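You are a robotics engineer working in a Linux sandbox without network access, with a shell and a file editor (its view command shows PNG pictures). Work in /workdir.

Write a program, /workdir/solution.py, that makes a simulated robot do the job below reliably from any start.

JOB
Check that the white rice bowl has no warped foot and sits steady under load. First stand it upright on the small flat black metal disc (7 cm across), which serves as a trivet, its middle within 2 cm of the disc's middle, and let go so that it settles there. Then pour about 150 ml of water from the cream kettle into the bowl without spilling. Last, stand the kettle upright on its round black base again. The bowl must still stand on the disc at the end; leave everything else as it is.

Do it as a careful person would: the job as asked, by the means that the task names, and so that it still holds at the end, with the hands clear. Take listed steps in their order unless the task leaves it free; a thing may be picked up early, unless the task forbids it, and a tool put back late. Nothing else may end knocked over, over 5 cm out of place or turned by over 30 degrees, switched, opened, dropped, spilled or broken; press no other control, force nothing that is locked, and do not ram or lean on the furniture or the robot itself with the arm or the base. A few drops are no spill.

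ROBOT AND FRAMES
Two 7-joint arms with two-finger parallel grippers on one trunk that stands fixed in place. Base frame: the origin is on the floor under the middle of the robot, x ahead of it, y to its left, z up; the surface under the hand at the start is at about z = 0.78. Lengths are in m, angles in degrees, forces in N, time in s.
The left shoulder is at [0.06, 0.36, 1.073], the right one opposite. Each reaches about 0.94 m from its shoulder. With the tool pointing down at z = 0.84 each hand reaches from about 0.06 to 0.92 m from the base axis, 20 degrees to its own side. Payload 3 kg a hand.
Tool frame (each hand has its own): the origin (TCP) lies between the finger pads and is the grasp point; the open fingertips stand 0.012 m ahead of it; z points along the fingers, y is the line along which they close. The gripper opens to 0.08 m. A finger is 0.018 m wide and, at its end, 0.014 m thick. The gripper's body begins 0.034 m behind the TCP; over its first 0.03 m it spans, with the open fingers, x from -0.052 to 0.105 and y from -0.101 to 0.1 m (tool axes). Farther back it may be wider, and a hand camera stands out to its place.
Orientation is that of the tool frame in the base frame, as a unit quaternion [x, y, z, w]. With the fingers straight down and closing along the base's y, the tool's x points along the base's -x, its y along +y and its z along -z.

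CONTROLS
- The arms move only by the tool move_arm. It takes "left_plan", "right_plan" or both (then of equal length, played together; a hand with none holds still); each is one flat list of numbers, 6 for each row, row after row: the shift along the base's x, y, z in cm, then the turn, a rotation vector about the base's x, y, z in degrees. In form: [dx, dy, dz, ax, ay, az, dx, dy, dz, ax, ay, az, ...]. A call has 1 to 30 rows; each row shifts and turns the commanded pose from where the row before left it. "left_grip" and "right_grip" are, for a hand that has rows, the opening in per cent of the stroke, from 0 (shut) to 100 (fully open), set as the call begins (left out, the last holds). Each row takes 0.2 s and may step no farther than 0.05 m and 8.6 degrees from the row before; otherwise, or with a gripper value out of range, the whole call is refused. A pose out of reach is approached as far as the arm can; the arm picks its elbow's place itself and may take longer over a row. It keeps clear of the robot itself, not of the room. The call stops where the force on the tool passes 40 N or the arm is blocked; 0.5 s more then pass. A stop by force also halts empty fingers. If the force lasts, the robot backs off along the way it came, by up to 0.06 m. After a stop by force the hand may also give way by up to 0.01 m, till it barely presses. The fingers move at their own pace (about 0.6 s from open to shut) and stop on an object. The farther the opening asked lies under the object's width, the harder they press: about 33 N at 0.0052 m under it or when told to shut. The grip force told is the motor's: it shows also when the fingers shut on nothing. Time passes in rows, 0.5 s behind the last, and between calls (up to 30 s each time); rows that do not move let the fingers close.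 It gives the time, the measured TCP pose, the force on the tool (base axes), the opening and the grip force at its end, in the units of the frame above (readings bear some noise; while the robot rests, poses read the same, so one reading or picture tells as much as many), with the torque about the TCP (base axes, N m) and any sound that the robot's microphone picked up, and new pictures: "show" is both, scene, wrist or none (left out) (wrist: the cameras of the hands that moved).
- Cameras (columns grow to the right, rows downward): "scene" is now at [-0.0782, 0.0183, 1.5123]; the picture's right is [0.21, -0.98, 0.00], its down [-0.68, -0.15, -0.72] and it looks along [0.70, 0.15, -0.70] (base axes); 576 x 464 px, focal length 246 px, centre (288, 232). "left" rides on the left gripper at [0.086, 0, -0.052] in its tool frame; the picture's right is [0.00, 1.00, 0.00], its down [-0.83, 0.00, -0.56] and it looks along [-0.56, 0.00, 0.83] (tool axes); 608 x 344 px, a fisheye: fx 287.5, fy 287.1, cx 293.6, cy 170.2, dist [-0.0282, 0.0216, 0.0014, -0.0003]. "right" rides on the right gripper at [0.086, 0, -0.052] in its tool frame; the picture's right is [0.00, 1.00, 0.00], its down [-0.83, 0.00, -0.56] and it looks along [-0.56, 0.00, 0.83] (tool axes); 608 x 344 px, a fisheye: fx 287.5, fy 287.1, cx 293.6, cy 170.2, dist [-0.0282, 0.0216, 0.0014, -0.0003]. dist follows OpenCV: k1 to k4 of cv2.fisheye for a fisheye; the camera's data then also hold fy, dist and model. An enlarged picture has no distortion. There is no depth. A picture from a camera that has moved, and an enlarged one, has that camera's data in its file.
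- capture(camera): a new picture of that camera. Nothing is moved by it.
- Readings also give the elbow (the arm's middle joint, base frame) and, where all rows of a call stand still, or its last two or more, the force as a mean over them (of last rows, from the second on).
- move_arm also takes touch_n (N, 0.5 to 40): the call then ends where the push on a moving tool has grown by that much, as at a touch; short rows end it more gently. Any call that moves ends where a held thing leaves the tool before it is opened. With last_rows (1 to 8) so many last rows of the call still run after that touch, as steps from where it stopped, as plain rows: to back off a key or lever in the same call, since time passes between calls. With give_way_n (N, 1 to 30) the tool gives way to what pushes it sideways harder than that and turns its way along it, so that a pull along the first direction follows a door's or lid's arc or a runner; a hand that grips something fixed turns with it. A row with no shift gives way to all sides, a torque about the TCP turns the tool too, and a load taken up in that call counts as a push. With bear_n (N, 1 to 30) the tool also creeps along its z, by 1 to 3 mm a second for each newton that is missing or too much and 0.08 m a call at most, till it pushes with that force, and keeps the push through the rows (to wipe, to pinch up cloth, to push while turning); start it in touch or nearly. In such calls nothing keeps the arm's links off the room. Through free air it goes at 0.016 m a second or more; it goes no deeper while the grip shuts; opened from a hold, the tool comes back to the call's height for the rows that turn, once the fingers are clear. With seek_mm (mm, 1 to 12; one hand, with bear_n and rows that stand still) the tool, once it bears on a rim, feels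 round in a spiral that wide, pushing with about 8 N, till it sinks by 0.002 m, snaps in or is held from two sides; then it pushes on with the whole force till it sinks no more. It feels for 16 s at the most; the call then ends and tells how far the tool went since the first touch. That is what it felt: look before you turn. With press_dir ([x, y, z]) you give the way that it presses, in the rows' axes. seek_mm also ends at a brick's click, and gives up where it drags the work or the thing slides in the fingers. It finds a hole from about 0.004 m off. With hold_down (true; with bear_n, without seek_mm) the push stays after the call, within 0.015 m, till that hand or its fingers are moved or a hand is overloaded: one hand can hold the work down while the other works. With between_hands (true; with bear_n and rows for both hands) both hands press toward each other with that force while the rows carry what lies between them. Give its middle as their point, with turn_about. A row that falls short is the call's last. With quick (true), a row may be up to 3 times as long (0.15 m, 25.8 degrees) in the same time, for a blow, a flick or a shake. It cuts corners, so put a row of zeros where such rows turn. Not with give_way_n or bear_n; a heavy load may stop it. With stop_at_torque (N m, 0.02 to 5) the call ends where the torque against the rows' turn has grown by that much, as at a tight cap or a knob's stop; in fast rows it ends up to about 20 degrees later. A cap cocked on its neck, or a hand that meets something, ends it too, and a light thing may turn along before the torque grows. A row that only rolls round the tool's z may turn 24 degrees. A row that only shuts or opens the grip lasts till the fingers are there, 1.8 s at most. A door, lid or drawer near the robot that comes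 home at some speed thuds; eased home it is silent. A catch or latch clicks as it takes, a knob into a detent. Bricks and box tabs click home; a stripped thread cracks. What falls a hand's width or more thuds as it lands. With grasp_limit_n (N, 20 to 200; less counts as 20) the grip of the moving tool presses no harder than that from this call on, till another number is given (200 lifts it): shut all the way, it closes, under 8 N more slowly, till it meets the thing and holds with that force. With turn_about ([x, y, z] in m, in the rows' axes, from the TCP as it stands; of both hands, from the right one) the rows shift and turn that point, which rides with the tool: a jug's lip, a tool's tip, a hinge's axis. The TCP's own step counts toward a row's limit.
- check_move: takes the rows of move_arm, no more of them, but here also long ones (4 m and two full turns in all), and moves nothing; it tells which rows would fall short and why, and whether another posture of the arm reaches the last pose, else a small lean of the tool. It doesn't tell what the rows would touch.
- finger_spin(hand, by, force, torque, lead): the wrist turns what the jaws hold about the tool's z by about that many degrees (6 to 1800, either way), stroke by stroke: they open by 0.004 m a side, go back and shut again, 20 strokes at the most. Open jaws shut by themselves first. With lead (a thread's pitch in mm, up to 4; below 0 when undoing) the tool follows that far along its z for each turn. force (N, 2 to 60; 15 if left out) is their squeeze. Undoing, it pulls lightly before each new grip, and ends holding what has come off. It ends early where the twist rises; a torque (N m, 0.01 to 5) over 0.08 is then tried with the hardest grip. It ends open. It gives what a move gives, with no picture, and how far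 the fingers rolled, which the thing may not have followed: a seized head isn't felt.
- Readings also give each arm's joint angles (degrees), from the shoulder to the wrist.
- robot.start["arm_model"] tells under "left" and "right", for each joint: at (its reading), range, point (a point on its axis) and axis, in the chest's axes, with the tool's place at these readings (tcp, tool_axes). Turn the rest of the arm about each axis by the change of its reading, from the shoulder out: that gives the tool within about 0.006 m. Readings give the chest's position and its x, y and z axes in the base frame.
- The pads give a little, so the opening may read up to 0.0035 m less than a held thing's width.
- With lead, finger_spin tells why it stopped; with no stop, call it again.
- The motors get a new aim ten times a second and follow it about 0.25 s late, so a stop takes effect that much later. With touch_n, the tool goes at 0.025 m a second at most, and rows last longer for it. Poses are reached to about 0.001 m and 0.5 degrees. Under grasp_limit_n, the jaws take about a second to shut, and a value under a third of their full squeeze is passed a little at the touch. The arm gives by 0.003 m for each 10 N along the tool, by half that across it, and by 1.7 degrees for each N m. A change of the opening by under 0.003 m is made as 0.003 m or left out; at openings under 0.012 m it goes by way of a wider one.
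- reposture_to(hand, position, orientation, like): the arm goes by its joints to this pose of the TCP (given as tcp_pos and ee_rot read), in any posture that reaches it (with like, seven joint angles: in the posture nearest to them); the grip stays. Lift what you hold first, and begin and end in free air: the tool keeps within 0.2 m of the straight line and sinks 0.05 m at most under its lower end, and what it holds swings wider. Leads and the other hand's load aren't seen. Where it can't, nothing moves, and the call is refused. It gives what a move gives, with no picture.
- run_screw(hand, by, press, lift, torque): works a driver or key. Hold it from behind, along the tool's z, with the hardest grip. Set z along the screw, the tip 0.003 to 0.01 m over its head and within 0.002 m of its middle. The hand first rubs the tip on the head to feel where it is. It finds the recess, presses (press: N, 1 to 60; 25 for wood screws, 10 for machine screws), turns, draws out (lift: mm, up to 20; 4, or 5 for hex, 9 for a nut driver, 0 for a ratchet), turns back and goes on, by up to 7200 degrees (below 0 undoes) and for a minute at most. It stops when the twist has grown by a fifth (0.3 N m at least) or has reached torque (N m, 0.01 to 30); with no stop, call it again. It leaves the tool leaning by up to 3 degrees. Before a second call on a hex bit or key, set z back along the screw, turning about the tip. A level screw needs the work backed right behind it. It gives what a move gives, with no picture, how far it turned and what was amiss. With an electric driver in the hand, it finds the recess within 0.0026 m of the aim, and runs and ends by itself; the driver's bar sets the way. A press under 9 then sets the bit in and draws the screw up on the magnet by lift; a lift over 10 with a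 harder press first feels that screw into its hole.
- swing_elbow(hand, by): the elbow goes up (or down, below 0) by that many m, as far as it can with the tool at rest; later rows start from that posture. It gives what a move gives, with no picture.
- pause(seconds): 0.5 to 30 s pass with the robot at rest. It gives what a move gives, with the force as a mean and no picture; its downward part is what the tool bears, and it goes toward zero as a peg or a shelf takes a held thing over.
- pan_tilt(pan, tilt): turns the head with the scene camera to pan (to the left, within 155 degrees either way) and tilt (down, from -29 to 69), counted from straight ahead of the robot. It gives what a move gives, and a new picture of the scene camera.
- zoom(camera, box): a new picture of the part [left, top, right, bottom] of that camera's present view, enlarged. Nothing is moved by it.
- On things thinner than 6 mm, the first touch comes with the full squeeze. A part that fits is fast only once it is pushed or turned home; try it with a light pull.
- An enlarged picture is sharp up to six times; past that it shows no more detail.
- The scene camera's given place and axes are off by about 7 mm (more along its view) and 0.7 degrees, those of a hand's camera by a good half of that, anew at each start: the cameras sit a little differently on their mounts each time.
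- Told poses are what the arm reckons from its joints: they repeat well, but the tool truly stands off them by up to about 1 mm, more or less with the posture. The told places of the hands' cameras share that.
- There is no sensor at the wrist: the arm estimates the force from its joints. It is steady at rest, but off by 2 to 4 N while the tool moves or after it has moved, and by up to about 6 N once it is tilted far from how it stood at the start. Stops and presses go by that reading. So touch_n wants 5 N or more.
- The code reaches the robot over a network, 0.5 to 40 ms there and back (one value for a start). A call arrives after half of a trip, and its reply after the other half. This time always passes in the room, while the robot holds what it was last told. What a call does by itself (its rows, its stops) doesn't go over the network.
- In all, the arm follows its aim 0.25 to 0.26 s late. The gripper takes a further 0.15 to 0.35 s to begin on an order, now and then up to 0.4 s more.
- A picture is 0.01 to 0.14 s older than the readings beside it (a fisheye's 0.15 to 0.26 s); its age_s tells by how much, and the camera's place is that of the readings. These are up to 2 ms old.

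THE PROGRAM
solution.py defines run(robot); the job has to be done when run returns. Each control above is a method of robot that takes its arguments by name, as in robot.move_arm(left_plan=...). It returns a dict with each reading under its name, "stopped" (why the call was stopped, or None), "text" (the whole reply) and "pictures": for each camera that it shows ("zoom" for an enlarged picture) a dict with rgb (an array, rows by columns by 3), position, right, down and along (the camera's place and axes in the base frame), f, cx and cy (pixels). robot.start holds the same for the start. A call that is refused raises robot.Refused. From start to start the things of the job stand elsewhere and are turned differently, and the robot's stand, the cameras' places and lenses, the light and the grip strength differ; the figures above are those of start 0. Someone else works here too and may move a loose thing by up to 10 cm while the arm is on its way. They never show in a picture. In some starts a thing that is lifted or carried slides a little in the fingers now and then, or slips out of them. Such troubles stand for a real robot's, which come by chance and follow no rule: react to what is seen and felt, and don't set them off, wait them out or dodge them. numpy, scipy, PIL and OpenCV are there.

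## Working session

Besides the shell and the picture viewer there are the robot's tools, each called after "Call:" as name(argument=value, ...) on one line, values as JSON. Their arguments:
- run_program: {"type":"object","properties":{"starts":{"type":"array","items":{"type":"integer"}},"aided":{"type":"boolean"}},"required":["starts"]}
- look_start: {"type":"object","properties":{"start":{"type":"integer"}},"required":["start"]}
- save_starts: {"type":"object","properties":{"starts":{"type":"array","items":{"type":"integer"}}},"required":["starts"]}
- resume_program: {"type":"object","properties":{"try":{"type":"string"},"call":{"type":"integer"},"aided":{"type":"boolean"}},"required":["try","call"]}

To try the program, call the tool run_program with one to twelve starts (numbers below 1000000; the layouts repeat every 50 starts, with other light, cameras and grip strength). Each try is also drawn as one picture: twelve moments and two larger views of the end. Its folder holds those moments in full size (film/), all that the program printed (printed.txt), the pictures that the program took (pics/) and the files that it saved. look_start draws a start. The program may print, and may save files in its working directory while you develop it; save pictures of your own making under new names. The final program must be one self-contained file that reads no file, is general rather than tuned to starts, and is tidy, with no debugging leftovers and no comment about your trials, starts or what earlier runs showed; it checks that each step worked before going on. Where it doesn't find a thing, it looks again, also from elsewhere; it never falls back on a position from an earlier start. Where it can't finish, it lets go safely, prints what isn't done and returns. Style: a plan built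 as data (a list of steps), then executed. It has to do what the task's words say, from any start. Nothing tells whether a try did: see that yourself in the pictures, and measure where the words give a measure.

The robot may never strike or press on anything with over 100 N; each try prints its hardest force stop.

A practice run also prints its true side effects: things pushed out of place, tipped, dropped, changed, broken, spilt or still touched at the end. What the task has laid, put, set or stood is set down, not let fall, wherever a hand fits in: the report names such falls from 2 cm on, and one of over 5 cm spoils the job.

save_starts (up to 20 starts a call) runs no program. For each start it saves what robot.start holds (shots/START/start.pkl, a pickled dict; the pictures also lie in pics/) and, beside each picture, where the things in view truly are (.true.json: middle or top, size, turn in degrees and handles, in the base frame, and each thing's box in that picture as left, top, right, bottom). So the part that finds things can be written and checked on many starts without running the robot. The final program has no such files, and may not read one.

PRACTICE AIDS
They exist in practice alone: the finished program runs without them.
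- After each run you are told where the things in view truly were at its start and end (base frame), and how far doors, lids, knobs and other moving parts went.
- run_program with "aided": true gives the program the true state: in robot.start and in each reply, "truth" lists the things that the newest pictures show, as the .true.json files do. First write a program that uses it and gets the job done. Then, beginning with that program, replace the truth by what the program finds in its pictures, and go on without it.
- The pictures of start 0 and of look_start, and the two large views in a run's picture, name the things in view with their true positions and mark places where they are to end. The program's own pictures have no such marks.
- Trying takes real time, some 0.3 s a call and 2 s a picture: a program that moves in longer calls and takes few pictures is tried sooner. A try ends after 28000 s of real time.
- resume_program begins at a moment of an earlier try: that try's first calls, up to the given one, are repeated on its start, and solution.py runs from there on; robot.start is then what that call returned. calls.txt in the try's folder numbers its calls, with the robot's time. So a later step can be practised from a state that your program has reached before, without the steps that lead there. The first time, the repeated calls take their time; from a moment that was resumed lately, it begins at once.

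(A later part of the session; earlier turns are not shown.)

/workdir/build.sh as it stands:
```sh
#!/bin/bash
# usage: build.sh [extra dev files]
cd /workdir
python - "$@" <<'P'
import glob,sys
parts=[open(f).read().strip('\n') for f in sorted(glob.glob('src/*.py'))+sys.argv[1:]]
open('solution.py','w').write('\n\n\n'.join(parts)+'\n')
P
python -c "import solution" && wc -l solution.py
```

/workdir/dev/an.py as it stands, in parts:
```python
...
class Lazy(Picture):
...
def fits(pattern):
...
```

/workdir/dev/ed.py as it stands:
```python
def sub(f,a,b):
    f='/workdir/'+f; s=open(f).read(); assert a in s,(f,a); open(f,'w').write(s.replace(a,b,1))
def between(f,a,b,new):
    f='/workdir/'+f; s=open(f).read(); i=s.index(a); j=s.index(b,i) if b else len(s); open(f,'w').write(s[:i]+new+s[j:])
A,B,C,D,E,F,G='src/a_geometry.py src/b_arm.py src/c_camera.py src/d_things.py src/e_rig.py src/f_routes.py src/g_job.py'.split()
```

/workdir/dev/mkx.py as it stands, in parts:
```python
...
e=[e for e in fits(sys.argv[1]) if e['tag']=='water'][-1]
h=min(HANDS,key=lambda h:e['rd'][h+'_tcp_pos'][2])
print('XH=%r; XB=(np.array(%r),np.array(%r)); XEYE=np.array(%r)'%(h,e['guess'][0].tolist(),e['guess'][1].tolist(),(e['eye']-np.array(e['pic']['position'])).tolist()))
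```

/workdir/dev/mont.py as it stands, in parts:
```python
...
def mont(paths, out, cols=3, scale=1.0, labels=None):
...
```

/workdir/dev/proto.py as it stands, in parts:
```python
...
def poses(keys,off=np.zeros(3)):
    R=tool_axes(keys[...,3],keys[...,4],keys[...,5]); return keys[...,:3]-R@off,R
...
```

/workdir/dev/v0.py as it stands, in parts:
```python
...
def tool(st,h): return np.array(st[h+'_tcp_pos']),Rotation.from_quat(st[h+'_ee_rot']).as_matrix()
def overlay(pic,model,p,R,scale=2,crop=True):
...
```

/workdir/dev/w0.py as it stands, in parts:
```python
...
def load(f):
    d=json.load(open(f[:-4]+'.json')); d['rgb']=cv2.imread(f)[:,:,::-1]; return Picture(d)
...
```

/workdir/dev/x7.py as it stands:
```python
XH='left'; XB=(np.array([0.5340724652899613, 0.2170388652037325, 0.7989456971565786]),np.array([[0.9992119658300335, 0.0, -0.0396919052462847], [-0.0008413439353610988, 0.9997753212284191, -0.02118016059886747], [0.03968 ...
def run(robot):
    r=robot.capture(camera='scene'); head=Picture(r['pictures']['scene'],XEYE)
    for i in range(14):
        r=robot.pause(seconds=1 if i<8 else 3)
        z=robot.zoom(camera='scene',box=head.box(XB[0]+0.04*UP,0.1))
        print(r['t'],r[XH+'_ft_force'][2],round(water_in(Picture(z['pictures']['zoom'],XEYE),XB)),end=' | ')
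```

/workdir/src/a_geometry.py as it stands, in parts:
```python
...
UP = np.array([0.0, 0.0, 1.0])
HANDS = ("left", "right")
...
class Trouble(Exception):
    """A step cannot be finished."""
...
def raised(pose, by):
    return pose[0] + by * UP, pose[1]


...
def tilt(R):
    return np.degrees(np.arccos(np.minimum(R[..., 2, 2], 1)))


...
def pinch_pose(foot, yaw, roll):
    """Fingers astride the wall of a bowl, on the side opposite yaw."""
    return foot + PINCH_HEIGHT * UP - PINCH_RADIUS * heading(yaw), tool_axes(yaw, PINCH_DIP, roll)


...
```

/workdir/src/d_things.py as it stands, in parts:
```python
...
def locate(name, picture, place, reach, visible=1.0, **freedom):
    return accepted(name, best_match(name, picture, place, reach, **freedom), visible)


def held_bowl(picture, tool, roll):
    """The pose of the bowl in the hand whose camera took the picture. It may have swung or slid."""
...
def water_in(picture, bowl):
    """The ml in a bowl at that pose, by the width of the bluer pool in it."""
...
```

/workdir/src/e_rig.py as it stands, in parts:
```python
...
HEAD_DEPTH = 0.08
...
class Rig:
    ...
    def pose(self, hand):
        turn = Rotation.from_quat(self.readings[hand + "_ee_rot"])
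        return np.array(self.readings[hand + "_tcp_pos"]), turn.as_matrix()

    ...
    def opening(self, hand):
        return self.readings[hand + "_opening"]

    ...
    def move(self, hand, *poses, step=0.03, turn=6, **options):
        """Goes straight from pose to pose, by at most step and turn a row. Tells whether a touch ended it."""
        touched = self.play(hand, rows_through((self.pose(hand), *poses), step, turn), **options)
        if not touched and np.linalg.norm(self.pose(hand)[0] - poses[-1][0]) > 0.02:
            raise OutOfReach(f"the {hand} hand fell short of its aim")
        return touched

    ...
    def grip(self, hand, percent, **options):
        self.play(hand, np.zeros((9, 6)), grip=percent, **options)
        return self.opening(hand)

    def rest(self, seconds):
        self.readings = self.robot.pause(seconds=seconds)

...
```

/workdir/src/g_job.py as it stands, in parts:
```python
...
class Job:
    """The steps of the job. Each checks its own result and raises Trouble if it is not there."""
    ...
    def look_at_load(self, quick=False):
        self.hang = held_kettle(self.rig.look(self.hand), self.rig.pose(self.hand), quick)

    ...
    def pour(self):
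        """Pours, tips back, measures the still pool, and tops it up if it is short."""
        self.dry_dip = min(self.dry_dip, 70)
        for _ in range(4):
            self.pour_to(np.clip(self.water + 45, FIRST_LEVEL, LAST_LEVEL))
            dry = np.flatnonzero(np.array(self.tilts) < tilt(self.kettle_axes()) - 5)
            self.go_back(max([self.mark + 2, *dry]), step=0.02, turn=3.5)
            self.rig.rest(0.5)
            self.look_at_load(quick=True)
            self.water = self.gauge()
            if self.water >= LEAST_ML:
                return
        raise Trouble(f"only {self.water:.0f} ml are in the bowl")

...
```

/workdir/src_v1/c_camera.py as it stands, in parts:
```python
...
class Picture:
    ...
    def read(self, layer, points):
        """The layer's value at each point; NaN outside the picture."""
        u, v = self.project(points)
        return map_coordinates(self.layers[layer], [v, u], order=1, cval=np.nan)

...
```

Call:
resume_program(try="037_start113", call=172, aided=true)

```text
start 113: the program ran to its end; ended at 345 s after 29 calls; force stops 0; side effects: kettle tipped; kettle is still touched; picture: runs/038_start113/film.png
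truly, at the start (base frame, m): rice bowl middle [0.654, -0.075, 0.812], turned -124.0 degrees; burner cap middle [0.537, 0.219, 0.788], turned 61.0 degrees; kettle middle [0.84, -0.325, 0.894], turned -90.0 degrees; urn tap lever middle [0.585, -0.56, 0.953], turned to 0.0 degrees (shut 0.0, open 60.0); mug middle [0.763, 0.19, 0.828], turned -80.0 degrees; sponge middle [0.58, -0.3, 0.795]; microwave power dial middle [0.64, 0.547, 0.974], turned to 180.0 degrees (shut 0.0, open 180.0); urn heat dial middle [0.632, -0.5, 0.831], turned to 180.0 degrees (shut 180.0, open 0.0); kettle lid middle [0.841, -0.297, 0.995], turned to -0.0 degrees (shut 0.0, open 82.0)
truly, at the end (base frame, m): rice bowl middle [0.533, 0.215, 0.828], turned -78.0 degrees; burner cap middle [0.537, 0.219, 0.788], turned 61.0 degrees; kettle middle [0.485, 0.339, 0.997], turned 109.0 degrees; kettle base top [0.84, -0.294, 0.797], turned 0.0 degrees; kettle switch middle [0.548, 0.446, 1.005], turned to -0.0 degrees (shut 0.0, open 14.0); kettle lid middle [0.52, 0.24, 0.989], turned to -0.0 degrees (shut 0.0, open 82.0); microwave power dial middle [0.64, 0.547, 0.974], turned to 180.0 degrees (shut 0.0, open 180.0); microwave timer dial middle [0.64, 0.547, 0.877], turned to -0.0 degrees (shut 0.0, open 300.0); mug middle [0.763, 0.19, 0.828], turned -80.0 degrees; urn tap lever middle [0.585, -0.56, 0.953], turned to 0.0 degrees (shut 0.0, open 60.0); lunch box lid middle [0.477, 0.72, 0.847], turned to -0.0 degrees (shut 0.0, open 105.0); urn lid middle [0.741, -0.56, 1.187], turned -90.0 degrees
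truly, parts that move: urn tap lever turns from 0 (shut) to 60 (open) degrees: 0 at the start, 0 to 0 on the way, 0 at the end; microwave power dial turns from 0 (shut) to 180 (open) degrees: 180 at the start, 180 to 180 on the way, 180 at the end; urn heat dial turns from 180 (shut) to 0 (open) degrees: 180 at the start, 180 to 180 on the way, 180 at the end; kettle lid turns from 0 (shut) to 82 (open) degrees: -0 at the start, -0 to 2.7 on the way, -0 at the end; kettle switch turns from 0 (shut) to 14 (open) degrees: -0 at the start, -0 to -0 on the way, -0 at the end; tea table right drawer slides from 0 (shut) to 320 (open) mm: 0 at the start, 0 to 0 on the way, 0 at the end; microwave timer dial turns from 0 (shut) to 300 (open) degrees: -0 at the start, -0 to -0 on the way, -0 at the end; lunch box lid turns from 0 (shut) to 105 (open) degrees: -0 at the start, -0 to -0 on the way, -0 at the end
311.7 -13.7 133 | 313.3 -13.7 147 | 314.9 -13.7 147 | 316.5 -13.7 161 | 318.1 -13.7 163 | 319.7 -13.6 162 | 321.3 -13.7 161 | 322.9 -13.7 160 | 326.5 -13.7 163 | 330.1 -13.7 162 | 333.7 -13.7 161 | 337.3 -13.6 163 | 340.9 -13.6 161 | 344.5 -13.7 162 |
```

```bash
cd /workdir && export OMP_NUM_THREADS=1 && cat > dev/w2.py <<'P'
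exec(open('/workdir/dev/an.py').read())
for pat in sys.argv[1:]:
    E=fits(pat)
    for run in sorted({e['run'] for e in E}):
        R=[e for e in E if e['run']==run]
        W=[e for e in R if e['tag']=='water']
        if not W: continue
        last=[e for e in R if e['tag']=='bowl' and not e['hand']][-1]
        P=last['P']; b=locate('bowl',P,W[-1]['guess'][0],0.015,depth=HEAD_DEPTH,tip=10)
        tops=sum('pour_to' not in e['line'] for e in W)
        print(run,'rounds',tops,'moving %.0f still %.0f | final %.0f refit %.0f'%(W[-2]['result'],W[-1]['result'],water_in(P,W[-1]['guess']),water_in(P,b)),'dt %.0f'%(last['rd']['t']-W[-1]['rd']['t']))
P
python dev/w2.py 034 035 036 037
```

```text
034_start105 rounds 2 moving 162 still 147 | final 147 refit 145 dt 42
034_start109 rounds 1 moving 133 still 144 | final 145 refit 142 dt 47
034_start110 rounds 2 moving 159 still 145 | final 143 refit 144 dt 42
034_start118 rounds 2 moving 162 still 147 | final 147 refit 148 dt 44
034_start121 rounds 2 moving 163 still 151 | final 151 refit 152 dt 46
035_start111 rounds 1 moving 132 still 146 | final 145 refit 145 dt 44
035_start112 rounds 2 moving 161 still 151 | final 150 refit 149 dt 44
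035_start114 rounds 1 moving 145 still 147 | final 146 refit 150 dt 47
035_start115 rounds 2 moving 164 still 148 | final 150 refit 150 dt 41
035_start116 rounds 1 moving 134 still 150 | final 147 refit 147 dt 46
035_start117 rounds 2 moving 161 still 149 | final 146 refit 146 dt 42
035_start119 rounds 1 moving 137 still 152 | final 153 refit 156 dt 43
035_start120 rounds 1 moving 127 still 152 | final 152 refit 154 dt 44
035_start122 rounds 1 moving 131 still 153 | final 154 refit 153 dt 44
035_start123 rounds 1 moving 140 still 150 | final 150 refit 151 dt 45
035_start124 rounds 1 moving 132 still 147 | final 146 refit 148 dt 46
036_start127 rounds 2 moving 161 still 147 | final 148 refit 151 dt 47
036_start128 rounds 1 moving 140 still 141 | final 139 refit 140 dt 48
036_start129 rounds 2 moving 161 still 146 | final 148 refit 144 dt 42
036_start130 rounds 1 moving 144 still 153 | final 152 refit 154 dt 43
036_start131 rounds 1 moving 125 still 145 | final 143 refit 139 dt 44
036_start132 rounds 2 moving 164 still 153 | final 154 refit 155 dt 46
036_start134 rounds 2 moving 161 still 150 | final 146 refit 148 dt 48
036_start135 rounds 1 moving 133 still 152 | final 153 refit 154 dt 47
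036_start136 rounds 1 moving 121 still 148 | final 148 refit 147 dt 52
036_start138 rounds 1 moving 129 still 152 | final 154 refit 154 dt 41
036_start139 rounds 2 moving 164 still 168 | final 168 refit 167 dt 45
037_start113 rounds 1 moving 137 still 176 | final 160 refit 162 dt 44
037_start133 rounds 1 moving 133 still 149 | final 149 refit 151 dt 40
```

```bash
cd /workdir && export OMP_NUM_THREADS=1 && sed -i 's/range(14)/range(10)/; s/1 if i<8 else 3/0.5/' dev/x7.py && ./build.sh dev/x7.py
```

```text
1283 solution.py
```

Call:
resume_program(try="037_start113", call=174, aided=true)

```text
start 113: the program ran to its end; ended at 323 s after 21 calls; force stops 0; side effects: kettle tipped; kettle is still touched; picture: runs/039_start113/film.png
truly, at the start (base frame, m): rice bowl middle [0.654, -0.075, 0.812], turned -124.0 degrees; burner cap middle [0.537, 0.219, 0.788], turned 61.0 degrees; kettle middle [0.84, -0.325, 0.894], turned -90.0 degrees; urn tap lever middle [0.585, -0.56, 0.953], turned to 0.0 degrees (shut 0.0, open 60.0); mug middle [0.763, 0.19, 0.828], turned -80.0 degrees; sponge middle [0.58, -0.3, 0.795]; microwave power dial middle [0.64, 0.547, 0.974], turned to 180.0 degrees (shut 0.0, open 180.0); urn heat dial middle [0.632, -0.5, 0.831], turned to 180.0 degrees (shut 180.0, open 0.0); kettle lid middle [0.841, -0.297, 0.995], turned to -0.0 degrees (shut 0.0, open 82.0)
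truly, at the end (base frame, m): rice bowl middle [0.533, 0.215, 0.828], turned -78.0 degrees; burner cap middle [0.537, 0.219, 0.788], turned 61.0 degrees; kettle middle [0.482, 0.346, 0.987], turned 110.0 degrees; kettle base top [0.84, -0.294, 0.797], turned 0.0 degrees; kettle switch middle [0.544, 0.455, 0.989], turned to -0.0 degrees (shut 0.0, open 14.0); kettle lid middle [0.519, 0.248, 0.988], turned to -0.0 degrees (shut 0.0, open 82.0); microwave power dial middle [0.64, 0.547, 0.974], turned to 180.0 degrees (shut 0.0, open 180.0); microwave timer dial middle [0.64, 0.547, 0.877], turned to -0.0 degrees (shut 0.0, open 300.0); mug middle [0.763, 0.19, 0.828], turned -80.0 degrees; lunch box lid middle [0.477, 0.72, 0.847], turned to -0.0 degrees (shut 0.0, open 105.0); urn tap lever middle [0.585, -0.56, 0.953], turned to 0.0 degrees (shut 0.0, open 60.0); urn lid middle [0.741, -0.56, 1.187], turned -90.0 degrees
truly, parts that move: urn tap lever turns from 0 (shut) to 60 (open) degrees: 0 at the start, 0 to 0 on the way, 0 at the end; microwave power dial turns from 0 (shut) to 180 (open) degrees: 180 at the start, 180 to 180 on the way, 180 at the end; urn heat dial turns from 180 (shut) to 0 (open) degrees: 180 at the start, 180 to 180 on the way, 180 at the end; kettle lid turns from 0 (shut) to 82 (open) degrees: -0 at the start, -0 to -0 on the way, -0 at the end; kettle switch turns from 0 (shut) to 14 (open) degrees: -0 at the start, -0 to -0 on the way, -0 at the end; microwave timer dial turns from 0 (shut) to 300 (open) degrees: -0 at the start, -0 to -0 on the way, -0 at the end; lunch box lid turns from 0 (shut) to 105 (open) degrees: -0 at the start, -0 to -0 on the way, -0 at the end
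313.4 -14.3 174 | 314.5 -14.2 178 | 315.6 -14.4 163 | 316.7 -14.3 164 | 317.8 -14.3 161 | 318.9 -14.3 162 | 320.0 -14.3 161 | 321.1 -14.3 162 | 322.2 -14.3 161 | 323.3 -14.3 161 |
```

```bash
cd /workdir && python - <<'P'
exec(open('dev/ed.py').read())
sub(G,'''            self.rig.rest(0.5)
            self.look_at_load(quick=True)''','''            self.rig.rest(4)
            self.look_at_load(quick=True)''')
P
cat > dev/x8.py <<'P'
# fault injection: drop the bowl mid-carry once; trouble in the middle of the first pour
FAULTS={'drop':1,'pour':1}
_go=Job.go
def go(self,*poses,**o):
    if self.load=='bowl' and FAULTS['drop'] and len(poses)==2:
        FAULTS['drop']=0; _go(self,poses[0],**o); self.rig.grip(self.hand,30); self.rig.move(self.hand,raised(self.rig.pose(self.hand),0.03)); self.rig.grip(self.hand,0); print('dropped',self.rig.opening(self.hand)); return _go(self,poses[1],**o)
    return _go(self,*poses,**o)
Job.go=go
_gauge=Job.gauge
def gauge(self):
    v=_gauge(self)
    if v>60 and FAULTS['pour']: FAULTS['pour']=0; raise Trouble('injected')
    return v
Job.gauge=gauge
P
./build.sh dev/x8.py dev/shim.py
```

```text
1354 solution.py
```

Call:
run_program(starts=[125,102], aided=true)

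```text
start 125: the program ran to its end; ended at 529 s after 438 calls; force stops 0; side effects: none; picture: runs/040_start125/film.png
truly, at the start (base frame, m): rice bowl middle [0.655, -0.087, 0.812], turned -166.0 degrees; burner cap middle [0.465, -0.102, 0.788], turned 49.0 degrees; kettle middle [0.79, -0.329, 0.894], turned -90.0 degrees; urn lid middle [0.691, -0.56, 1.187], turned -90.0 degrees; urn tap lever middle [0.535, -0.56, 0.953], turned to 0.0 degrees (shut 0.0, open 60.0); kettle lid middle [0.791, -0.301, 0.995], turned to -0.0 degrees (shut 0.0, open 82.0); urn heat dial middle [0.582, -0.5, 0.831], turned to 180.0 degrees (shut 180.0, open 0.0); urn middle [0.665, -0.56, 0.975], turned -90.0 degrees; kettle switch middle [0.693, -0.353, 0.818], turned to -0.0 degrees (shut 0.0, open 14.0); sponge middle [0.53, -0.3, 0.795]
truly, at the end (base frame, m): rice bowl middle [0.472, -0.105, 0.828], turned -170.0 degrees; burner cap middle [0.465, -0.102, 0.788], turned 49.0 degrees; kettle middle [0.777, -0.273, 0.894], turned 119.0 degrees; urn lid middle [0.691, -0.56, 1.187], turned -90.0 degrees; urn tap lever middle [0.535, -0.56, 0.953], turned to 0.0 degrees (shut 0.0, open 60.0); microwave power dial middle [0.59, 0.547, 0.974], turned to 180.0 degrees (shut 0.0, open 180.0)
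truly, parts that move: urn tap lever turns from 0 (shut) to 60 (open) degrees: 0 at the start, 0 to 0 on the way, 0 at the end; kettle lid turns from 0 (shut) to 82 (open) degrees: -0 at the start, -0 to 2.3 on the way, -0 at the end; urn heat dial turns from 180 (shut) to 0 (open) degrees: 180 at the start, 180 to 180 on the way, 180 at the end; kettle switch turns from 0 (shut) to 14 (open) degrees: -0 at the start, -0 to -0 on the way, 0 at the end; microwave power dial turns from 0 (shut) to 180 (open) degrees: 180 at the start, 180 to 180 on the way, 180 at the end
dropped 0.0
Could not stand the bowl on the disc: the bowl has slipped out of the fingers.
Could not pour 150 ml into the bowl: injected.
seat touch [1.4]; seat touch [2.1]; Done: the bowl stands on the disc with about 146 ml, the kettle on its base.
end t 529.1 calls 438

start 102: the program ran to its end; ended at 568 s after 477 calls; force stops 0; side effects: none; picture: runs/040_start102/film.png
truly, at the start (base frame, m): rice bowl middle [0.607, 0.169, 0.812], turned 109.0 degrees; burner cap middle [0.371, 0.134, 0.788], turned 27.0 degrees; kettle middle [0.708, -0.123, 0.894], turned -90.0 degrees; kettle lid middle [0.709, -0.095, 0.995], turned to -0.0 degrees (shut 0.0, open 82.0); urn lid middle [0.691, -0.51, 1.187], turned -90.0 degrees; mug middle [0.631, 0.392, 0.828], turned -80.0 degrees; microwave power dial middle [0.59, 0.597, 0.974], turned to 180.0 degrees (shut 0.0, open 180.0); urn tap lever middle [0.535, -0.51, 0.953], turned to 0.0 degrees (shut 0.0, open 60.0); kettle switch middle [0.611, -0.147, 0.818], turned to -0.0 degrees (shut 0.0, open 14.0); sponge middle [0.53, -0.25, 0.795]; mug middle [0.764, 0.267, 0.828], turned -103.0 degrees; mug middle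 [0.769, 0.141, 0.828], turned -86.0 degrees; mug middle [0.767, 0.391, 0.828], turned -92.0 degrees; urn heat dial middle [0.582, -0.45, 0.831], turned to 180.0 degrees (shut 180.0, open 0.0); microwave timer dial middle [0.59, 0.597, 0.877], turned to -0.0 degrees (shut 0.0, open 300.0); kettle base middle [0.708, -0.092, 0.791], turned -90.0 degrees
truly, at the end (base frame, m): rice bowl middle [0.374, 0.137, 0.828], turned 119.0 degrees; burner cap middle [0.371, 0.134, 0.788], turned 27.0 degrees; kettle middle [0.694, -0.067, 0.894], turned 122.0 degrees; urn lid middle [0.691, -0.51, 1.187], turned -90.0 degrees; urn tap lever middle [0.535, -0.51, 0.953], turned to 0.0 degrees (shut 0.0, open 60.0); microwave power dial middle [0.59, 0.597, 0.974], turned to 180.0 degrees (shut 0.0, open 180.0)
truly, parts that move: kettle lid turns from 0 (shut) to 82 (open) degrees: -0 at the start, -0 to 1.7 on the way, -0 at the end; microwave power dial turns from 0 (shut) to 180 (open) degrees: 180 at the start, 180 to 180 on the way, 180 at the end; urn tap lever turns from 0 (shut) to 60 (open) degrees: 0 at the start, 0 to 0 on the way, 0 at the end; kettle switch turns from 0 (shut) to 14 (open) degrees: -0 at the start, -0 to -0 on the way, 0 at the end; urn heat dial turns from 180 (shut) to 0 (open) degrees: 180 at the start, 180 to 180 on the way, 180 at the end; microwave timer dial turns from 0 (shut) to 300 (open) degrees: -0 at the start, -0 to -0 on the way, -0 at the end
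dropped 0.0
Could not stand the bowl on the disc: the bowl has slipped out of the fingers.
Could not stand the bowl on the disc: the bowl does not stand well on the disc.
Could not pour 150 ml into the bowl: injected.
seat touch [-0.5]; seat touch [-4.6]; Done: the bowl stands on the disc with about 146 ml, the kettle on its base.
end t 567.4 calls 477
```

```bash
cd /workdir && export OMP_NUM_THREADS=1 && python dev/s2.py 040; python dev/s3.py 040; python dev/w2.py 040; python dev/rep.py 040_start102 | grep -v pour_to | head -60
```

```text
040_start102 bowl 4mm/3° kettle 2mm/0° z0.894 onset d84/76 129,129,132,141 d96 => 128 ; 157,159,159,162 d96 => 146 | b:l b:l b:l k:l-55 t:r-38 k:l-55 k:l-57 k:l-57 kq0.37
    040 102 23 place_bowl/over_disc     bowl   H n4 q0.27 err    5   -2   12   tilt 11.8/1
040_start125 bowl 8mm/5° kettle 3mm/0° z0.894 onset d81/77 133,133,133,134 d81 => 122 ; 160,160,161,163 d91 => 146 | b:r b:r k:l-59 t:r-38 k:l-60 k:l-60 k:l-60 kq0.30
040_start102 d84:17 d87:21 22 d89:24 25 d92:27 38 d94:52 69 d47:81 81 d48:81 82 d50:81 82 d51:81 81 d52:82 82 d53:81 81 d55:81 d54:81 d56:81 81 d57:81 81 d58:82 82 d59:82 81 d60:82 81 d61:82 82 d62:82 82 d64:82 82 d65:82 81 d66:82 82 d67:81 81 d68:81 82 d70:82 82 d71:81 82 d72:82 82 d73:81 81 d74:81 82 d75:81 81 d76:82 82 d78:81 82 d79:81 82 d80:81 82 d81:81 81 d82:81 81 d83:81 82 d85:82 81 d86:82 81 d87:81 82 d89:82 81 d90:81 82 d91:81 81 d92:82 82 d93:81 82 d94:90 93 d95:97 106 112 116 119 121 124 126 128 129 129 d96:132 141 =>128 | d96:150 152 154 157 159 159 162 =>146 |
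040_start125 d81:45 68 d48:83 83 d49:83 82 d50:83 82 d51:82 82 d52:83 83 d53:83 82 d54:82 83 d56:83 d55:82 d57:82 83 d58:83 83 d59:83 82 d60:83 83 d61:83 83 d63:82 82 d64:83 83 d65:83 83 d66:82 83 d67:82 83 d68:83 82 d70:83 83 d71:82 83 d72:82 d71:83 d73:83 83 d74:83 83 d75:83 83 d76:83 83 d77:82 91 d78:92 93 d79:94 100 d80:104 111 116 120 122 125 126 126 d81:127 128 127 129 133 133 133 134 =>122 | d80:136 137 d81:138 138 d82:137 141 d83:139 141 141 143 d84:143 144 d85:128 145 d86:145 147 d87:146 147 d88:147 d87:148 d88:147 132 d89:129 129 d90:150 147 132 150 d91:154 155 157 157 160 160 161 163 =>146 |
040_start102 rounds 2 moving 162 still 146 | final 145 refit 145 dt 41
040_start125 rounds 2 moving 163 still 146 | final 146 refit 150 dt 43
040_start102 [(0, 'clear_view', 0.0), (2, 'survey', 6.6), (6, 'pick_bowl', 7.7), (10, 'bowl_route', 'left', [-90.0, 33.84, 57.39, 0.04]), (18, 'place_bowl', 26.8), (24, 'let_go', 37.0), (28, 'clear_view', 47.1), (28, 'survey', 47.1), (32, 'pick_bowl', 48.1), (36, 'bowl_route', 'left', [-90.0, 58.33, 56.69, 0.1]), (44, 'place_bowl', 66.7), (55, 'let_go', 81.4), (57, 'clear_view', 88.9), (57, 'survey', 88.9), (63, 'pick_bowl', 89.9), (67, 'bowl_route', 'left', [-90.0, 75.0, 73.39, -0.07]), (75, 'place_bowl', 108.7), (88, 'survey', 128.0), (91, 'check_bowl', 129.3), (91, 'plan_pouring', 129.3), (93, 'kettle_route', 'left', [-55.19, 0.63, -0.05, 1.1, -89.91, 49.49, 0.57, 0.3, 1.2, -80.78, -17.44]), (93, 'turn_kettle', 129.3), (95, 'twist_route', 'right', [-38.0, 17.9, 82.33]), (130, 'survey', 220.5), (133, 'plan_again', 221.5), (134, 'kettle_route', 'left', [-55.15, 0.58, -0.13, 1.13, -95.42, 49.03, 0.53, 0.29, 1.2, -82.98, -14.27]), (136, 'lift_kettle', 221.5), (147, 'carry_kettle', 257.8), (152, 'pour', 269.2), (194, 'let_go', 296.7),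 (205, 'clear_view', 335.7), (205, 'survey', 335.7), (208, 'check_bowl', 336.7), (208, 'plan_pouring', 336.7), (210, 'kettle_route', 'left', [-56.98, 0.44, 0.24, 1.25, -100.0, 52.93, 0.47, 0.32, 1.16, -73.12, -24.57]), (210, 'turn_kettle', 336.7), (210, 'survey', 336.7), (213, 'plan_again', 350.8), (214, 'kettle_route', 'left', [-57.0, 0.49, 0.19, 1.24, -92.9, 39.0, 0.56, 0.23, 1.14, -77.29, -21.04]), (216, 'lift_kettle', 350.8), (227, 'carry_kettle', 384.0), (232, 'pour', 394.6), (460, 'return_kettle', 526.1), (474, 'survey', 566.4), (477, 'check_bowl', 567.4)]
040 102  8 pick_bowl                bowl   H n2 q0.49 err   -1    2   -1   tilt  0.0/0
040 102  9 pick_bowl                bowl   H n5 q0.42 err   -1    2    1   tilt  0.4/0
040 102 10 place_bowl               disc   H n2 q0.57 err    0    1   -0   tilt  0.0/0
040 102 19 pick_bowl                bowl   H n2 q0.45 err   -0    2   -1   tilt  0.0/0
040 102 20 pick_bowl                bowl   H n5 q0.41 err   -2    2    2   tilt  0.4/0
040 102 21 place_bowl               disc   H n2 q0.45 err    0    1   -0   tilt  0.0/0
040 102 22 place_bowl/over_disc     bowl   H n4 q0.34 err   -2    0    1   tilt  1.6/2
040 102 23 place_bowl/over_disc     bowl   H n4 q0.27 err    5   -2   12   tilt 11.8/1
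040 102 24 place_bowl               bowl   H n5 q0.59 err   -2    0    3   tilt  2.1/3
040 102 35 pick_bowl                bowl   H n4 q0.48 err    0    3    0   tilt  5.9/3
040 102 36 pick_bowl                bowl   H n5 q0.39 err   -2    1    2   tilt  3.3/3
040 102 37 place_bowl               disc   H n2 q0.43 err    0    1   -0   tilt  0.0/0
040 102 38 place_bowl/over_disc     bowl   H n4 q0.48 err   -1    2    1   tilt  3.0/2
040 102 39 place_bowl/over_disc     bowl   H n4 q0.44 err   -1    0    1   tilt  0.5/0
040 102 40 place_bowl               bowl   H n5 q0.52 err   -1    1    3   tilt  2.2/3
040 102 41 place_bowl/bowl_by_head  bowl   z n5 q0.58 err   -5    1   11   tilt  3.5/3
040 102 42 survey/bowl_stands       bowl   z n5 q0.58 err   -1    1    3   tilt  3.4/3
040 102 49 rn_kettle/look_at_kettle kettle H n3 q0.78 err   -2   -1    0   tilt  0.0/0 yaw -0.2
040 102 50 le/stroke/look_at_kettle kettle H n2 q0.62 err   -0   -1    0   tilt  0.0/0 yaw -0.2
040 102 51 le/stroke/look_at_kettle kettle H n3 q0.63 err   -1   -2    0   tilt  0.0/0 yaw 0.4
040 102 52 le/stroke/look_at_kettle kettle H n2 q0.36 err   -1   -1    0   tilt  0.0/0 yaw 0.4
040 102 53 le/stroke/look_at_kettle kettle H n3 q0.60 err   -3    0    0   tilt  0.0/0 yaw -0.9
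040 102 54 le/stroke/look_at_kettle kettle H n2 q0.56 err   -1    2    0   tilt  0.0/0 yaw -0.9
040 102 55 le/stroke/look_at_kettle kettle H n3 q0.57 err   -1    0    0   tilt  0.0/0 yaw -0.7
040 102 56 le/stroke/look_at_kettle kettle H n2 q0.48 err   -1    1    0   tilt  0.0/0 yaw -0.7
040 102 57 le/stroke/look_at_kettle kettle H n3 q0.69 err   -2   -1    0   tilt  0.0/0 yaw 0.5
040 102 58 survey/bowl_stands       bowl   z n5 q0.58 err    0    1    2   tilt  3.4/3
040 102 65 plan_again/bowl_by_head  bowl   z n5 q0.58 err   -1    1    3   tilt  3.5/3
040 102 66 plan_again               base   z n3 q0.41 err    7    4    0   tilt  0.0/0
040 102 67 ft_kettle/look_at_kettle kettle H n3 q0.44 err   -2    2    0   tilt  0.0/0 yaw 1.2
040 102 68 ft_kettle/look_at_kettle kettle H n3 q0.58 err   -0    3    0   tilt  0.0/0 yaw 0.1
040 102 69 lift_kettle              base   H n2 q0.47 err    1    3    0   tilt  0.0/0
040 102 70 lift_kettle/look_at_load kettle H n6 q0.61 err    0    0    3   tilt  3.0/2 yaw 0.5
040 102 71 lift_kettle/look_at_load kettle H n6 q0.61 err    0    0    3   tilt  3.0/2 yaw 0.5
040 102 72 lift_kettle/look_at_load kettle H n6 q0.61 err    0    0    3   tilt  3.0/2 yaw 0.5
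040 102 73 arry_kettle/look_at_load kettle H n6 q0.46 err   -1    5   -1   tilt 25.6/28 yaw 1.6
040 102 74 arry_kettle/look_at_load kettle H n6 q0.45 err   -2    3   -0   tilt 25.8/28 yaw 1.8
040 102 75 arry_kettle/look_at_load kettle H n6 q0.46 err   -1    4   -1   tilt 25.6/28 yaw 1.7
040 102 76 carry_kettle/tip         kettle H n3 q0.49 err   -1   -3    3   tilt 45.9/44 yaw 0.0
040 102 77 carry_kettle/tip         kettle H n3 q0.44 err    0   -1   -0   tilt 55.0/55 yaw 1.0
040 102 78 carry_kettle             bowl   z n2 q0.58 err   -1    0    3   tilt  3.5/3
040 102 117 ower_kettle/look_at_load kettle H n6 q0.51 err   -2    6   -5   tilt  7.3/11 yaw 1.1
040 102 118 ower_kettle/look_at_load kettle H n6 q0.56 err   -0    2    1   tilt 11.2/11 yaw 0.5
040 102 119 ower_kettle/look_at_load kettle H n6 q0.51 err   -1    4   -2   tilt  9.1/11 yaw 0.7
040 102 120 ower_kettle/look_at_load kettle H n6 q0.60 err    0    1    1   tilt  0.8/1 yaw 0.7
040 102 121 ower_kettle/look_at_load kettle H n6 q0.61 err    0    2    1   tilt  0.8/1 yaw 0.7
040 102 122 ower_kettle/look_at_load kettle H n6 q0.61 err    0    2    1   tilt  0.8/1 yaw 0.7
040 102 123 survey/bowl_stands       bowl   z n5 q0.58 err   -1    1    3   tilt  3.4/3
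040 102 130 survey/bowl_stands       bowl   z n5 q0.59 err    0    1    2   tilt  3.3/3
040 102 137 plan_again/bowl_by_head  bowl   z n5 q0.58 err   -1    1    3   tilt  3.4/3
040 102 138 plan_again               base   z n3 q0.44 err    5    5    0   tilt  0.0/0
040 102 139 ft_kettle/look_at_kettle kettle H n3 q0.44 err   -1    2    0   tilt  0.0/0 yaw 1.6
040 102 140 ft_kettle/look_at_kettle kettle H n3 q0.57 err    1    3    0   tilt  0.0/0 yaw 0.6
040 102 141 lift_kettle              base   H n2 q0.44 err    1    3    0   tilt  0.0/0
040 102 142 lift_kettle/look_at_load kettle H n6 q0.61 err    1    1    3   tilt  2.2/1 yaw 1.2
040 102 143 lift_kettle/look_at_load kettle H n6 q0.61 err    1    1    3   tilt  2.2/1 yaw 1.1
040 102 144 lift_kettle/look_at_load kettle H n6 q0.61 err    1    1    3   tilt  2.2/1 yaw 1.2
040 102 145 arry_kettle/look_at_load kettle H n6 q0.45 err    0   -1    2   tilt 29.8/29 yaw 1.0
040 102 146 arry_kettle/look_at_load kettle H n6 q0.46 err    0   -1    1   tilt 29.7/29 yaw 1.0
```

View /workdir/runs/040_start102/film.png

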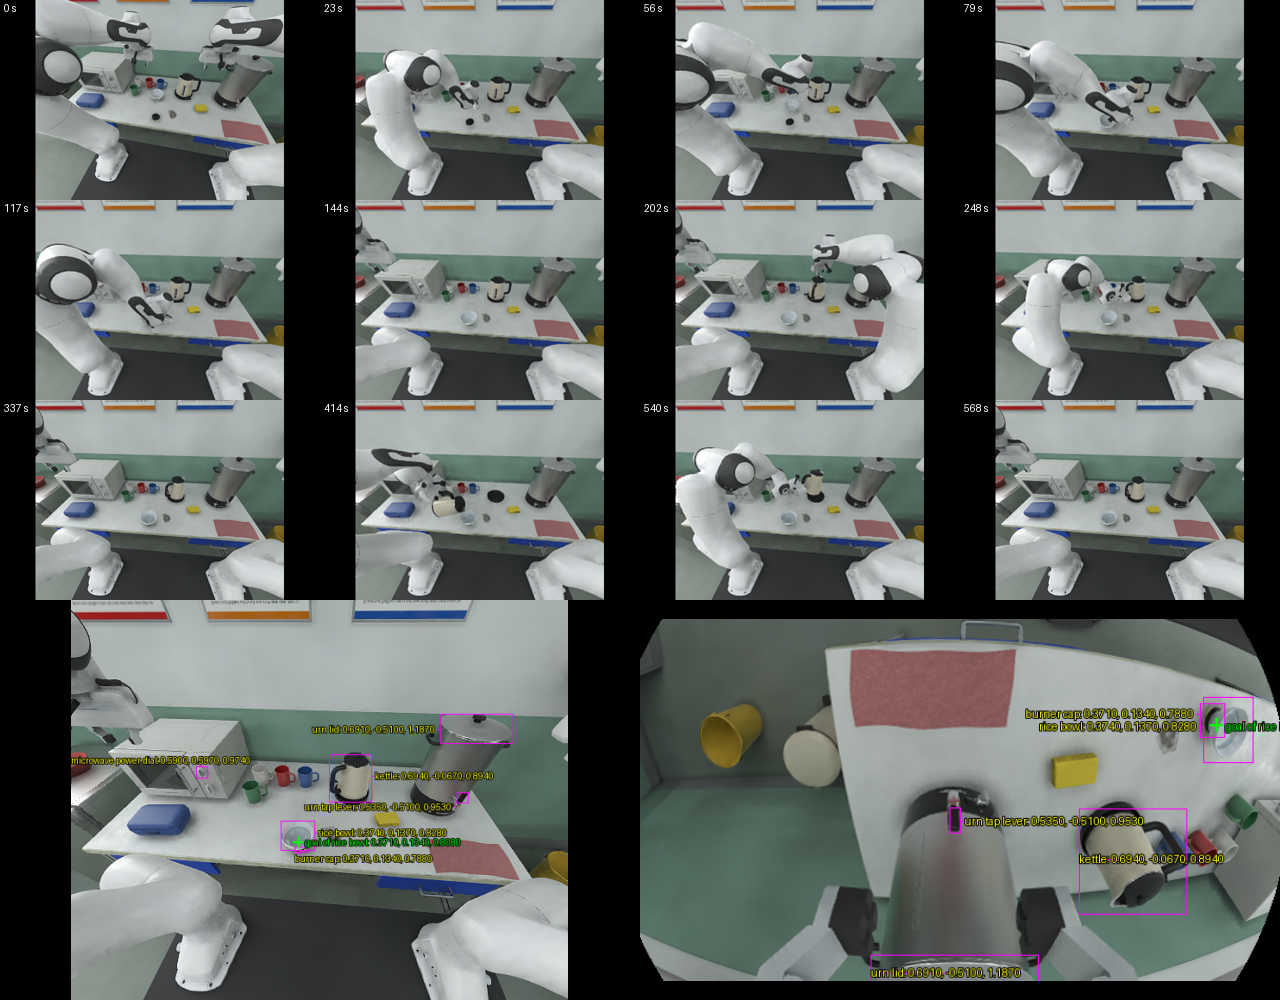

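```bash
cd /workdir && export OMP_NUM_THREADS=1 && ls runs/040_start102/film; cat > /tmp/w.py <<'P'
exec(open('/workdir/dev/an.py').read())
E=fits('040_start102'); e=[x for x in E if x['i']==23][0]
h='left'; T=tool(e['rd'],h)
for k in range(6):
    try:
        p,R=held_bowl(e['P'],T,-90); print(np.round(1000*(p+R@(0.0315*UP)-e['true'])),tilt(R))
    except Trouble as t: print(t)
fs=sorted(glob.glob('/workdir/runs/040_start102/pics/*scene.png')); print(fs)
ims=[cv2.resize(cv2.imread(f)[180:330,200:400],None,fx=3,fy=3,interpolation=cv2.INTER_CUBIC) for f in (fs[0],fs[1],fs[3],fs[-1])]
ims+=[overlay(x['P'],bowl_model,*x['result'][:2],1,False) for x in E if x['i'] in(22,23)]
mont(ims,'/tmp/m.png',3)
P
python /tmp/w.py
```

```text
00_0s.png
01_23s.png
02_56s.png
03_79s.png
04_117s.png
05_144s.png
06_202s.png
07_248s.png
08_337s.png
09_414s.png
10_540s.png
11_568s.png
[ 5. -5. 10.] 13.173964741710098
[ 5. -5. 10.] 13.199139267821836
[ 5. -5. 10.] 13.19852172049005
[ 5. -5. 10.] 13.197063172023727
[ 5. -5. 10.] 13.053318802813667
[ 5. -2. 12.] 11.8221272841924
['/workdir/runs/040_start102/pics/000_scene.png', '/workdir/runs/040_start102/pics/004_scene.png', '/workdir/runs/040_start102/pics/036_scene.png', '/workdir/runs/040_start102/pics/071_scene.png', '/workdir/runs/040_start102/pics/107_scene.png', '/workdir/runs/040_start102/pics/158_scene.png', '/workdir/runs/040_start102/pics/240_scene.png', '/workdir/runs/040_start102/pics/245_scene.png', '/workdir/runs/040_start102/pics/517_scene.png']
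```

View /tmp/m.png

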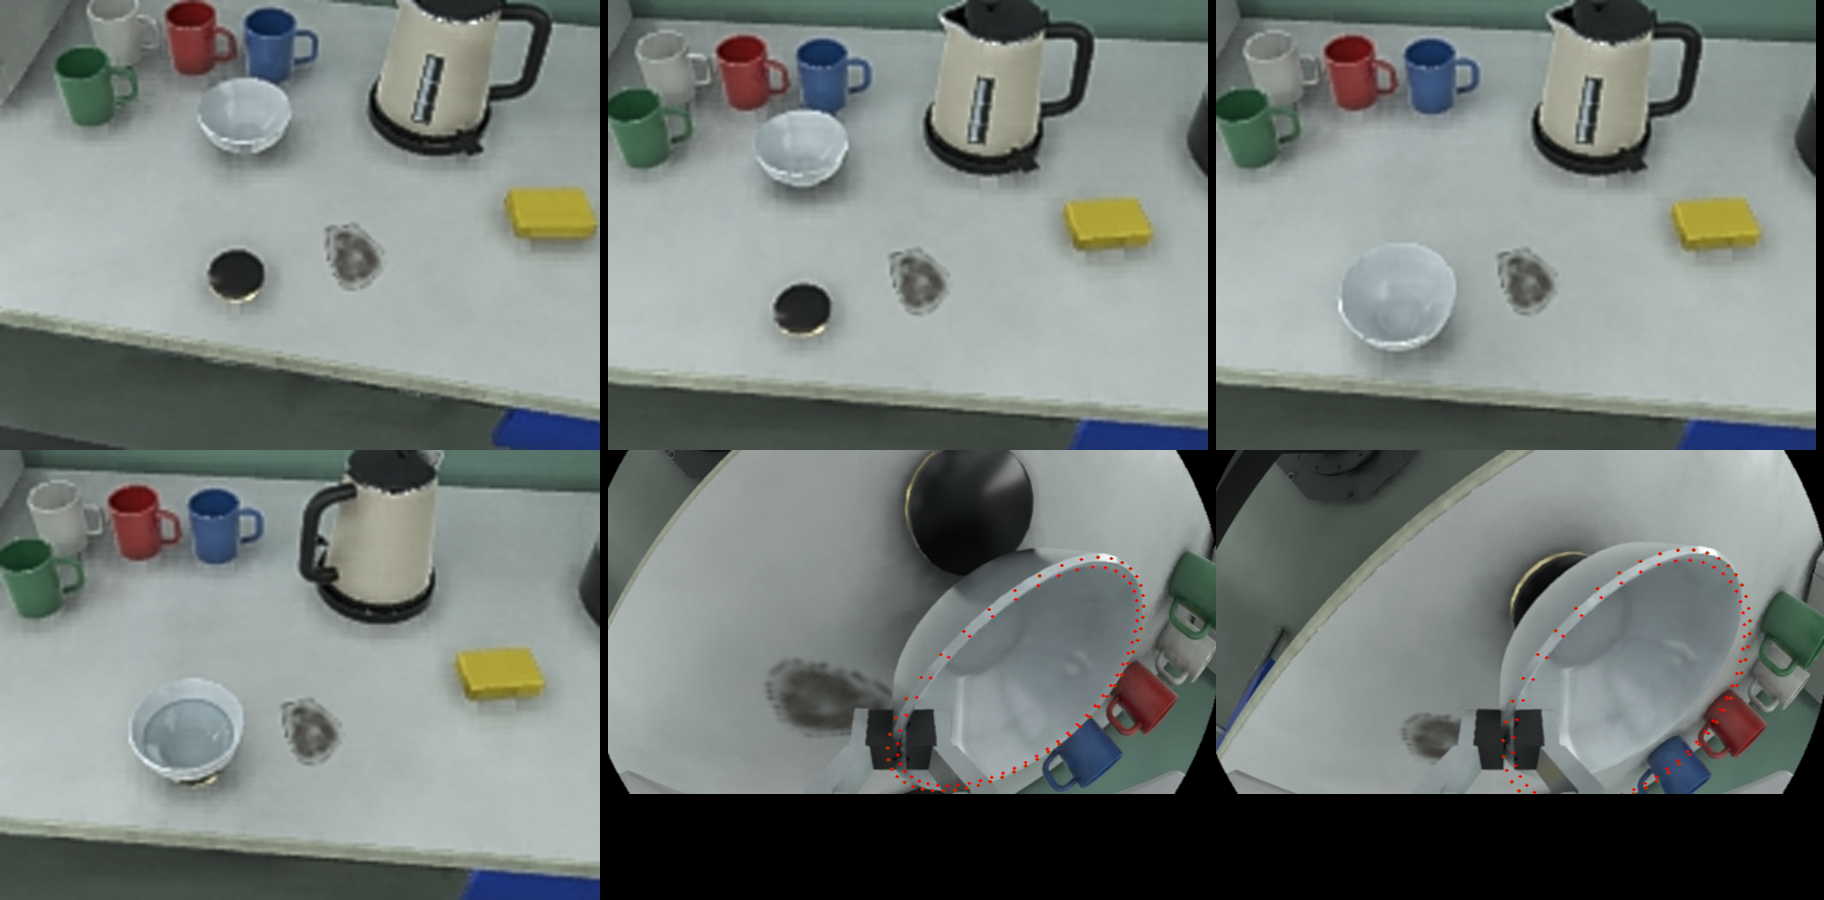

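```bash
cd /workdir && export OMP_NUM_THREADS=1 && cat > dev/hb.py <<'P'
exec(open('/workdir/dev/an.py').read())
import os
if not os.path.exists('/tmp/hb.pkl'):
    S=[]
    for pat in ['028','030','033','034','035','036','037','040']:
        for d in sorted(glob.glob(f'/workdir/runs/{pat}*')):
            for e in fits(os.path.basename(d)):
                if 'over_disc' in e['line'] and 'true' in e:
                    h=min(HANDS,key=lambda h:np.linalg.norm(np.subtract(e['rd'][h+'_tcp_pos'],e['pic']['position']))); T=tool(e['rd'],h)
                    roll=min((90,-90),key=lambda r:np.linalg.norm(T[1]@pinch_pose(np.zeros(3),0,r)[1].T-e['guess'][1]))
                    S.append(dict(run=e['run'],i=e['i'],pic=e['pic'],eye=e['eye'],axes=e['axes'],tool=T,roll=roll,true=e['true'],tilt=e['tilt'],guess=e['guess'],result=e['result']))
    pickle.dump(S,open('/tmp/hb.pkl','wb'))
S=pickle.load(open('/tmp/hb.pkl','rb'))
for s in S: s['P']=Lazy(s['pic'],s['eye'],s['axes'])
def report(f,verbose=True):
    out=[]
    for s in S:
        p,R,q=f(s); err=1000*(p+R@(0.0315*UP)-s['true']); out.append((np.linalg.norm(err),abs(tilt(R)-s['tilt']),q))
        if verbose and (out[-1][0]>5 or out[-1][1]>3.5 or q<0.25): print(s['run'],s['i'],err.round(),'tilt %.1f/%d q%.2f'%(tilt(R),s['tilt'],q))
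    o=np.array(out); print(len(o),'err mean/max %.1f %.1f'%(o[:,0].mean(),o[:,0].max()),'tilt %.1f %.1f'%(o[:,1].mean(),o[:,1].max()),'q min/med %.2f %.2f'%(o[:,2].min(),np.median(o[:,2])))
P
cat > /tmp/w.py <<'P'
exec(open('/workdir/dev/hb.py').read())
report(lambda s:s['result']); report(lambda s:(*s['guess'],1))
P
python /tmp/w.py; cat dev/shape.py
```

```text
028_start100 11 [-4. -2.  4.] tilt 1.1/1 q0.35
028_start108 11 [ 5.  3. -4.] tilt 5.5/2 q0.24
028_start108 12 [ 5.  2. -3.] tilt 1.9/4 q0.24
030_start125 21 [-5. -0.  2.] tilt 1.3/1 q0.34
030_start125 22 [-5. -0.  3.] tilt 0.3/1 q0.35
033_start105 12 [ 3. -4. -2.] tilt 0.3/2 q0.32
033_start126 12 [ 5.  2. -2.] tilt 5.3/2 q0.32
033_start126 13 [ 5.  3. -2.] tilt 1.0/3 q0.31
034_start110 12 [ 2.  6. -0.] tilt 4.4/2 q0.29
034_start121 11 [6. 7. 3.] tilt 7.6/1 q0.23
034_start121 12 [3. 5. 3.] tilt 7.9/6 q0.25
035_start111 11 [-3.  3.  3.] tilt 2.0/2 q0.44
035_start115 12 [ 3.  4. -2.] tilt 1.1/1 q0.29
035_start124 11 [ 4.  4. -1.] tilt 5.2/3 q0.30
035_start124 12 [ 5.  4. -2.] tilt 1.1/3 q0.27
036_start131 11 [-4. -2.  4.] tilt 1.4/1 q0.37
036_start131 12 [-4. -2.  3.] tilt 0.3/1 q0.32
036_start132 23 [-4.  2.  4.] tilt 1.7/1 q0.24
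036_start132 24 [-3.  1.  3.] tilt 2.8/1 q0.22
036_start135 21 [ 4.  5. -2.] tilt 5.4/3 q0.25
036_start135 22 [ 3.  4. -2.] tilt 1.2/4 q0.25
036_start138 22 [-5. -1.  2.] tilt 0.3/0 q0.43
037_start133 11 [-6.  1.  4.] tilt 1.8/2 q0.33
037_start133 12 [-6.  0.  4.] tilt 0.4/1 q0.34
040_start102 23 [ 5. -2. 12.] tilt 11.8/1 q0.27
040_start125 23 [-5.  1.  3.] tilt 0.4/0 q0.46
100 err mean/max 3.9 13.2 tilt 1.2 10.8 q min/med 0.22 0.36
030_start109 11 [-3. -2.  5.] tilt 0.4/1 q1.00
030_start109 12 [-3. -3.  4.] tilt 0.2/0 q1.00
030_start137 11 [-3.  0.  7.] tilt 0.3/1 q1.00
030_start137 12 [-3.  0.  7.] tilt 1.2/1 q1.00
034_start110 11 [0. 3. 4.] tilt 0.1/3 q1.00
034_start121 11 [ 2.  5. 13.] tilt 0.3/1 q1.00
034_start121 12 [ 3.  6. 11.] tilt 7.5/6 q1.00
035_start112 21 [-3.  1.  5.] tilt 0.1/0 q1.00
035_start112 22 [-2.  1.  5.] tilt 0.2/0 q1.00
035_start123 12 [ 0. -3.  5.] tilt 3.0/4 q1.00
036_start131 11 [-3. -2.  5.] tilt 0.2/1 q1.00
036_start131 12 [-3. -2.  4.] tilt 1.3/1 q1.00
036_start132 23 [-5.  0.  5.] tilt 0.1/1 q1.00
036_start132 24 [-4.  1.  5.] tilt 1.5/1 q1.00
037_start133 11 [-4. -0.  5.] tilt 0.2/2 q1.00
037_start133 12 [-4. -1.  5.] tilt 1.8/1 q1.00
040_start102 22 [-3. -1. 10.] tilt 0.0/2 q1.00
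040_start102 23 [-3. -3. 17.] tilt 1.6/1 q1.00
040_start125 22 [-3. -0.  6.] tilt 0.0/0 q1.00
040_start125 23 [-4.  0.  5.] tilt 0.0/0 q1.00
100 err mean/max 3.8 17.5 tilt 1.0 2.9 q min/med 1.00 1.00
exec(open('/workdir/dev/v0.py').read())
def score(pic,model,p,R,w):
    eye=(pic.eye-p)@R; w=max(w,1.3*np.linalg.norm(eye)/pic.data['f']); v=[]
    for (pt,n),l,st in model(eye): v.append(np.tanh((pic.read(l,p+(pt+w*n)@R.T)-pic.read(l,p+(pt-w*n)@R.T))/st))
    v=np.concatenate(v); return np.nansum(v)/max(np.isfinite(v).sum(),0.6*len(v))
def optimise(make,x,data,span,steps=(2,1,0.5,0.25)):
    x=np.array(x,float)
    for st in steps:
        m=make(x/1000); poses=[fit(pic,m,pose,span)[:2] for pic,pose,_ in data]
        err=np.array([(p-pose(*np.zeros(len(span)))[0])@R for (p,R),(_,pose,_) in zip(poses,data)])*1000
        f=lambda x:sum(wt*score(pic,make(x/1000),p,R,st*0.001) for (pic,_,wt),(p,R) in zip(data,poses))/sum(d[2] for d in data)
        best=f(x)
        for sweep in range(3):
            for i in range(len(x)):
                for sg in(1,-1):
                    y=x.copy(); y[i]+=sg*st; s=f(y)
                    if s>best+1e-4: x,best=y,s; break
        print(st,'%.3f'%best,x.round(1).tolist(),err.mean(0).round(1),err.std(0).round(1),flush=True)
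    return x
def shots(name,lim=(130,470,40,230)):
    for s in ALL:
        st=start(s); L=layout(s)
        for h in HANDS:
            pic=Picture(st['pictures'][h]); u,v=pic.project(L[name]+(0.1 if name=='K' else 0)*UP)
            if lim[0]<u<lim[1] and lim[2]<v<lim[3]:
                p,R=tool(st,h); yield Picture(st['pictures'][h],R@mount_error(pic,(p,R))),L
```

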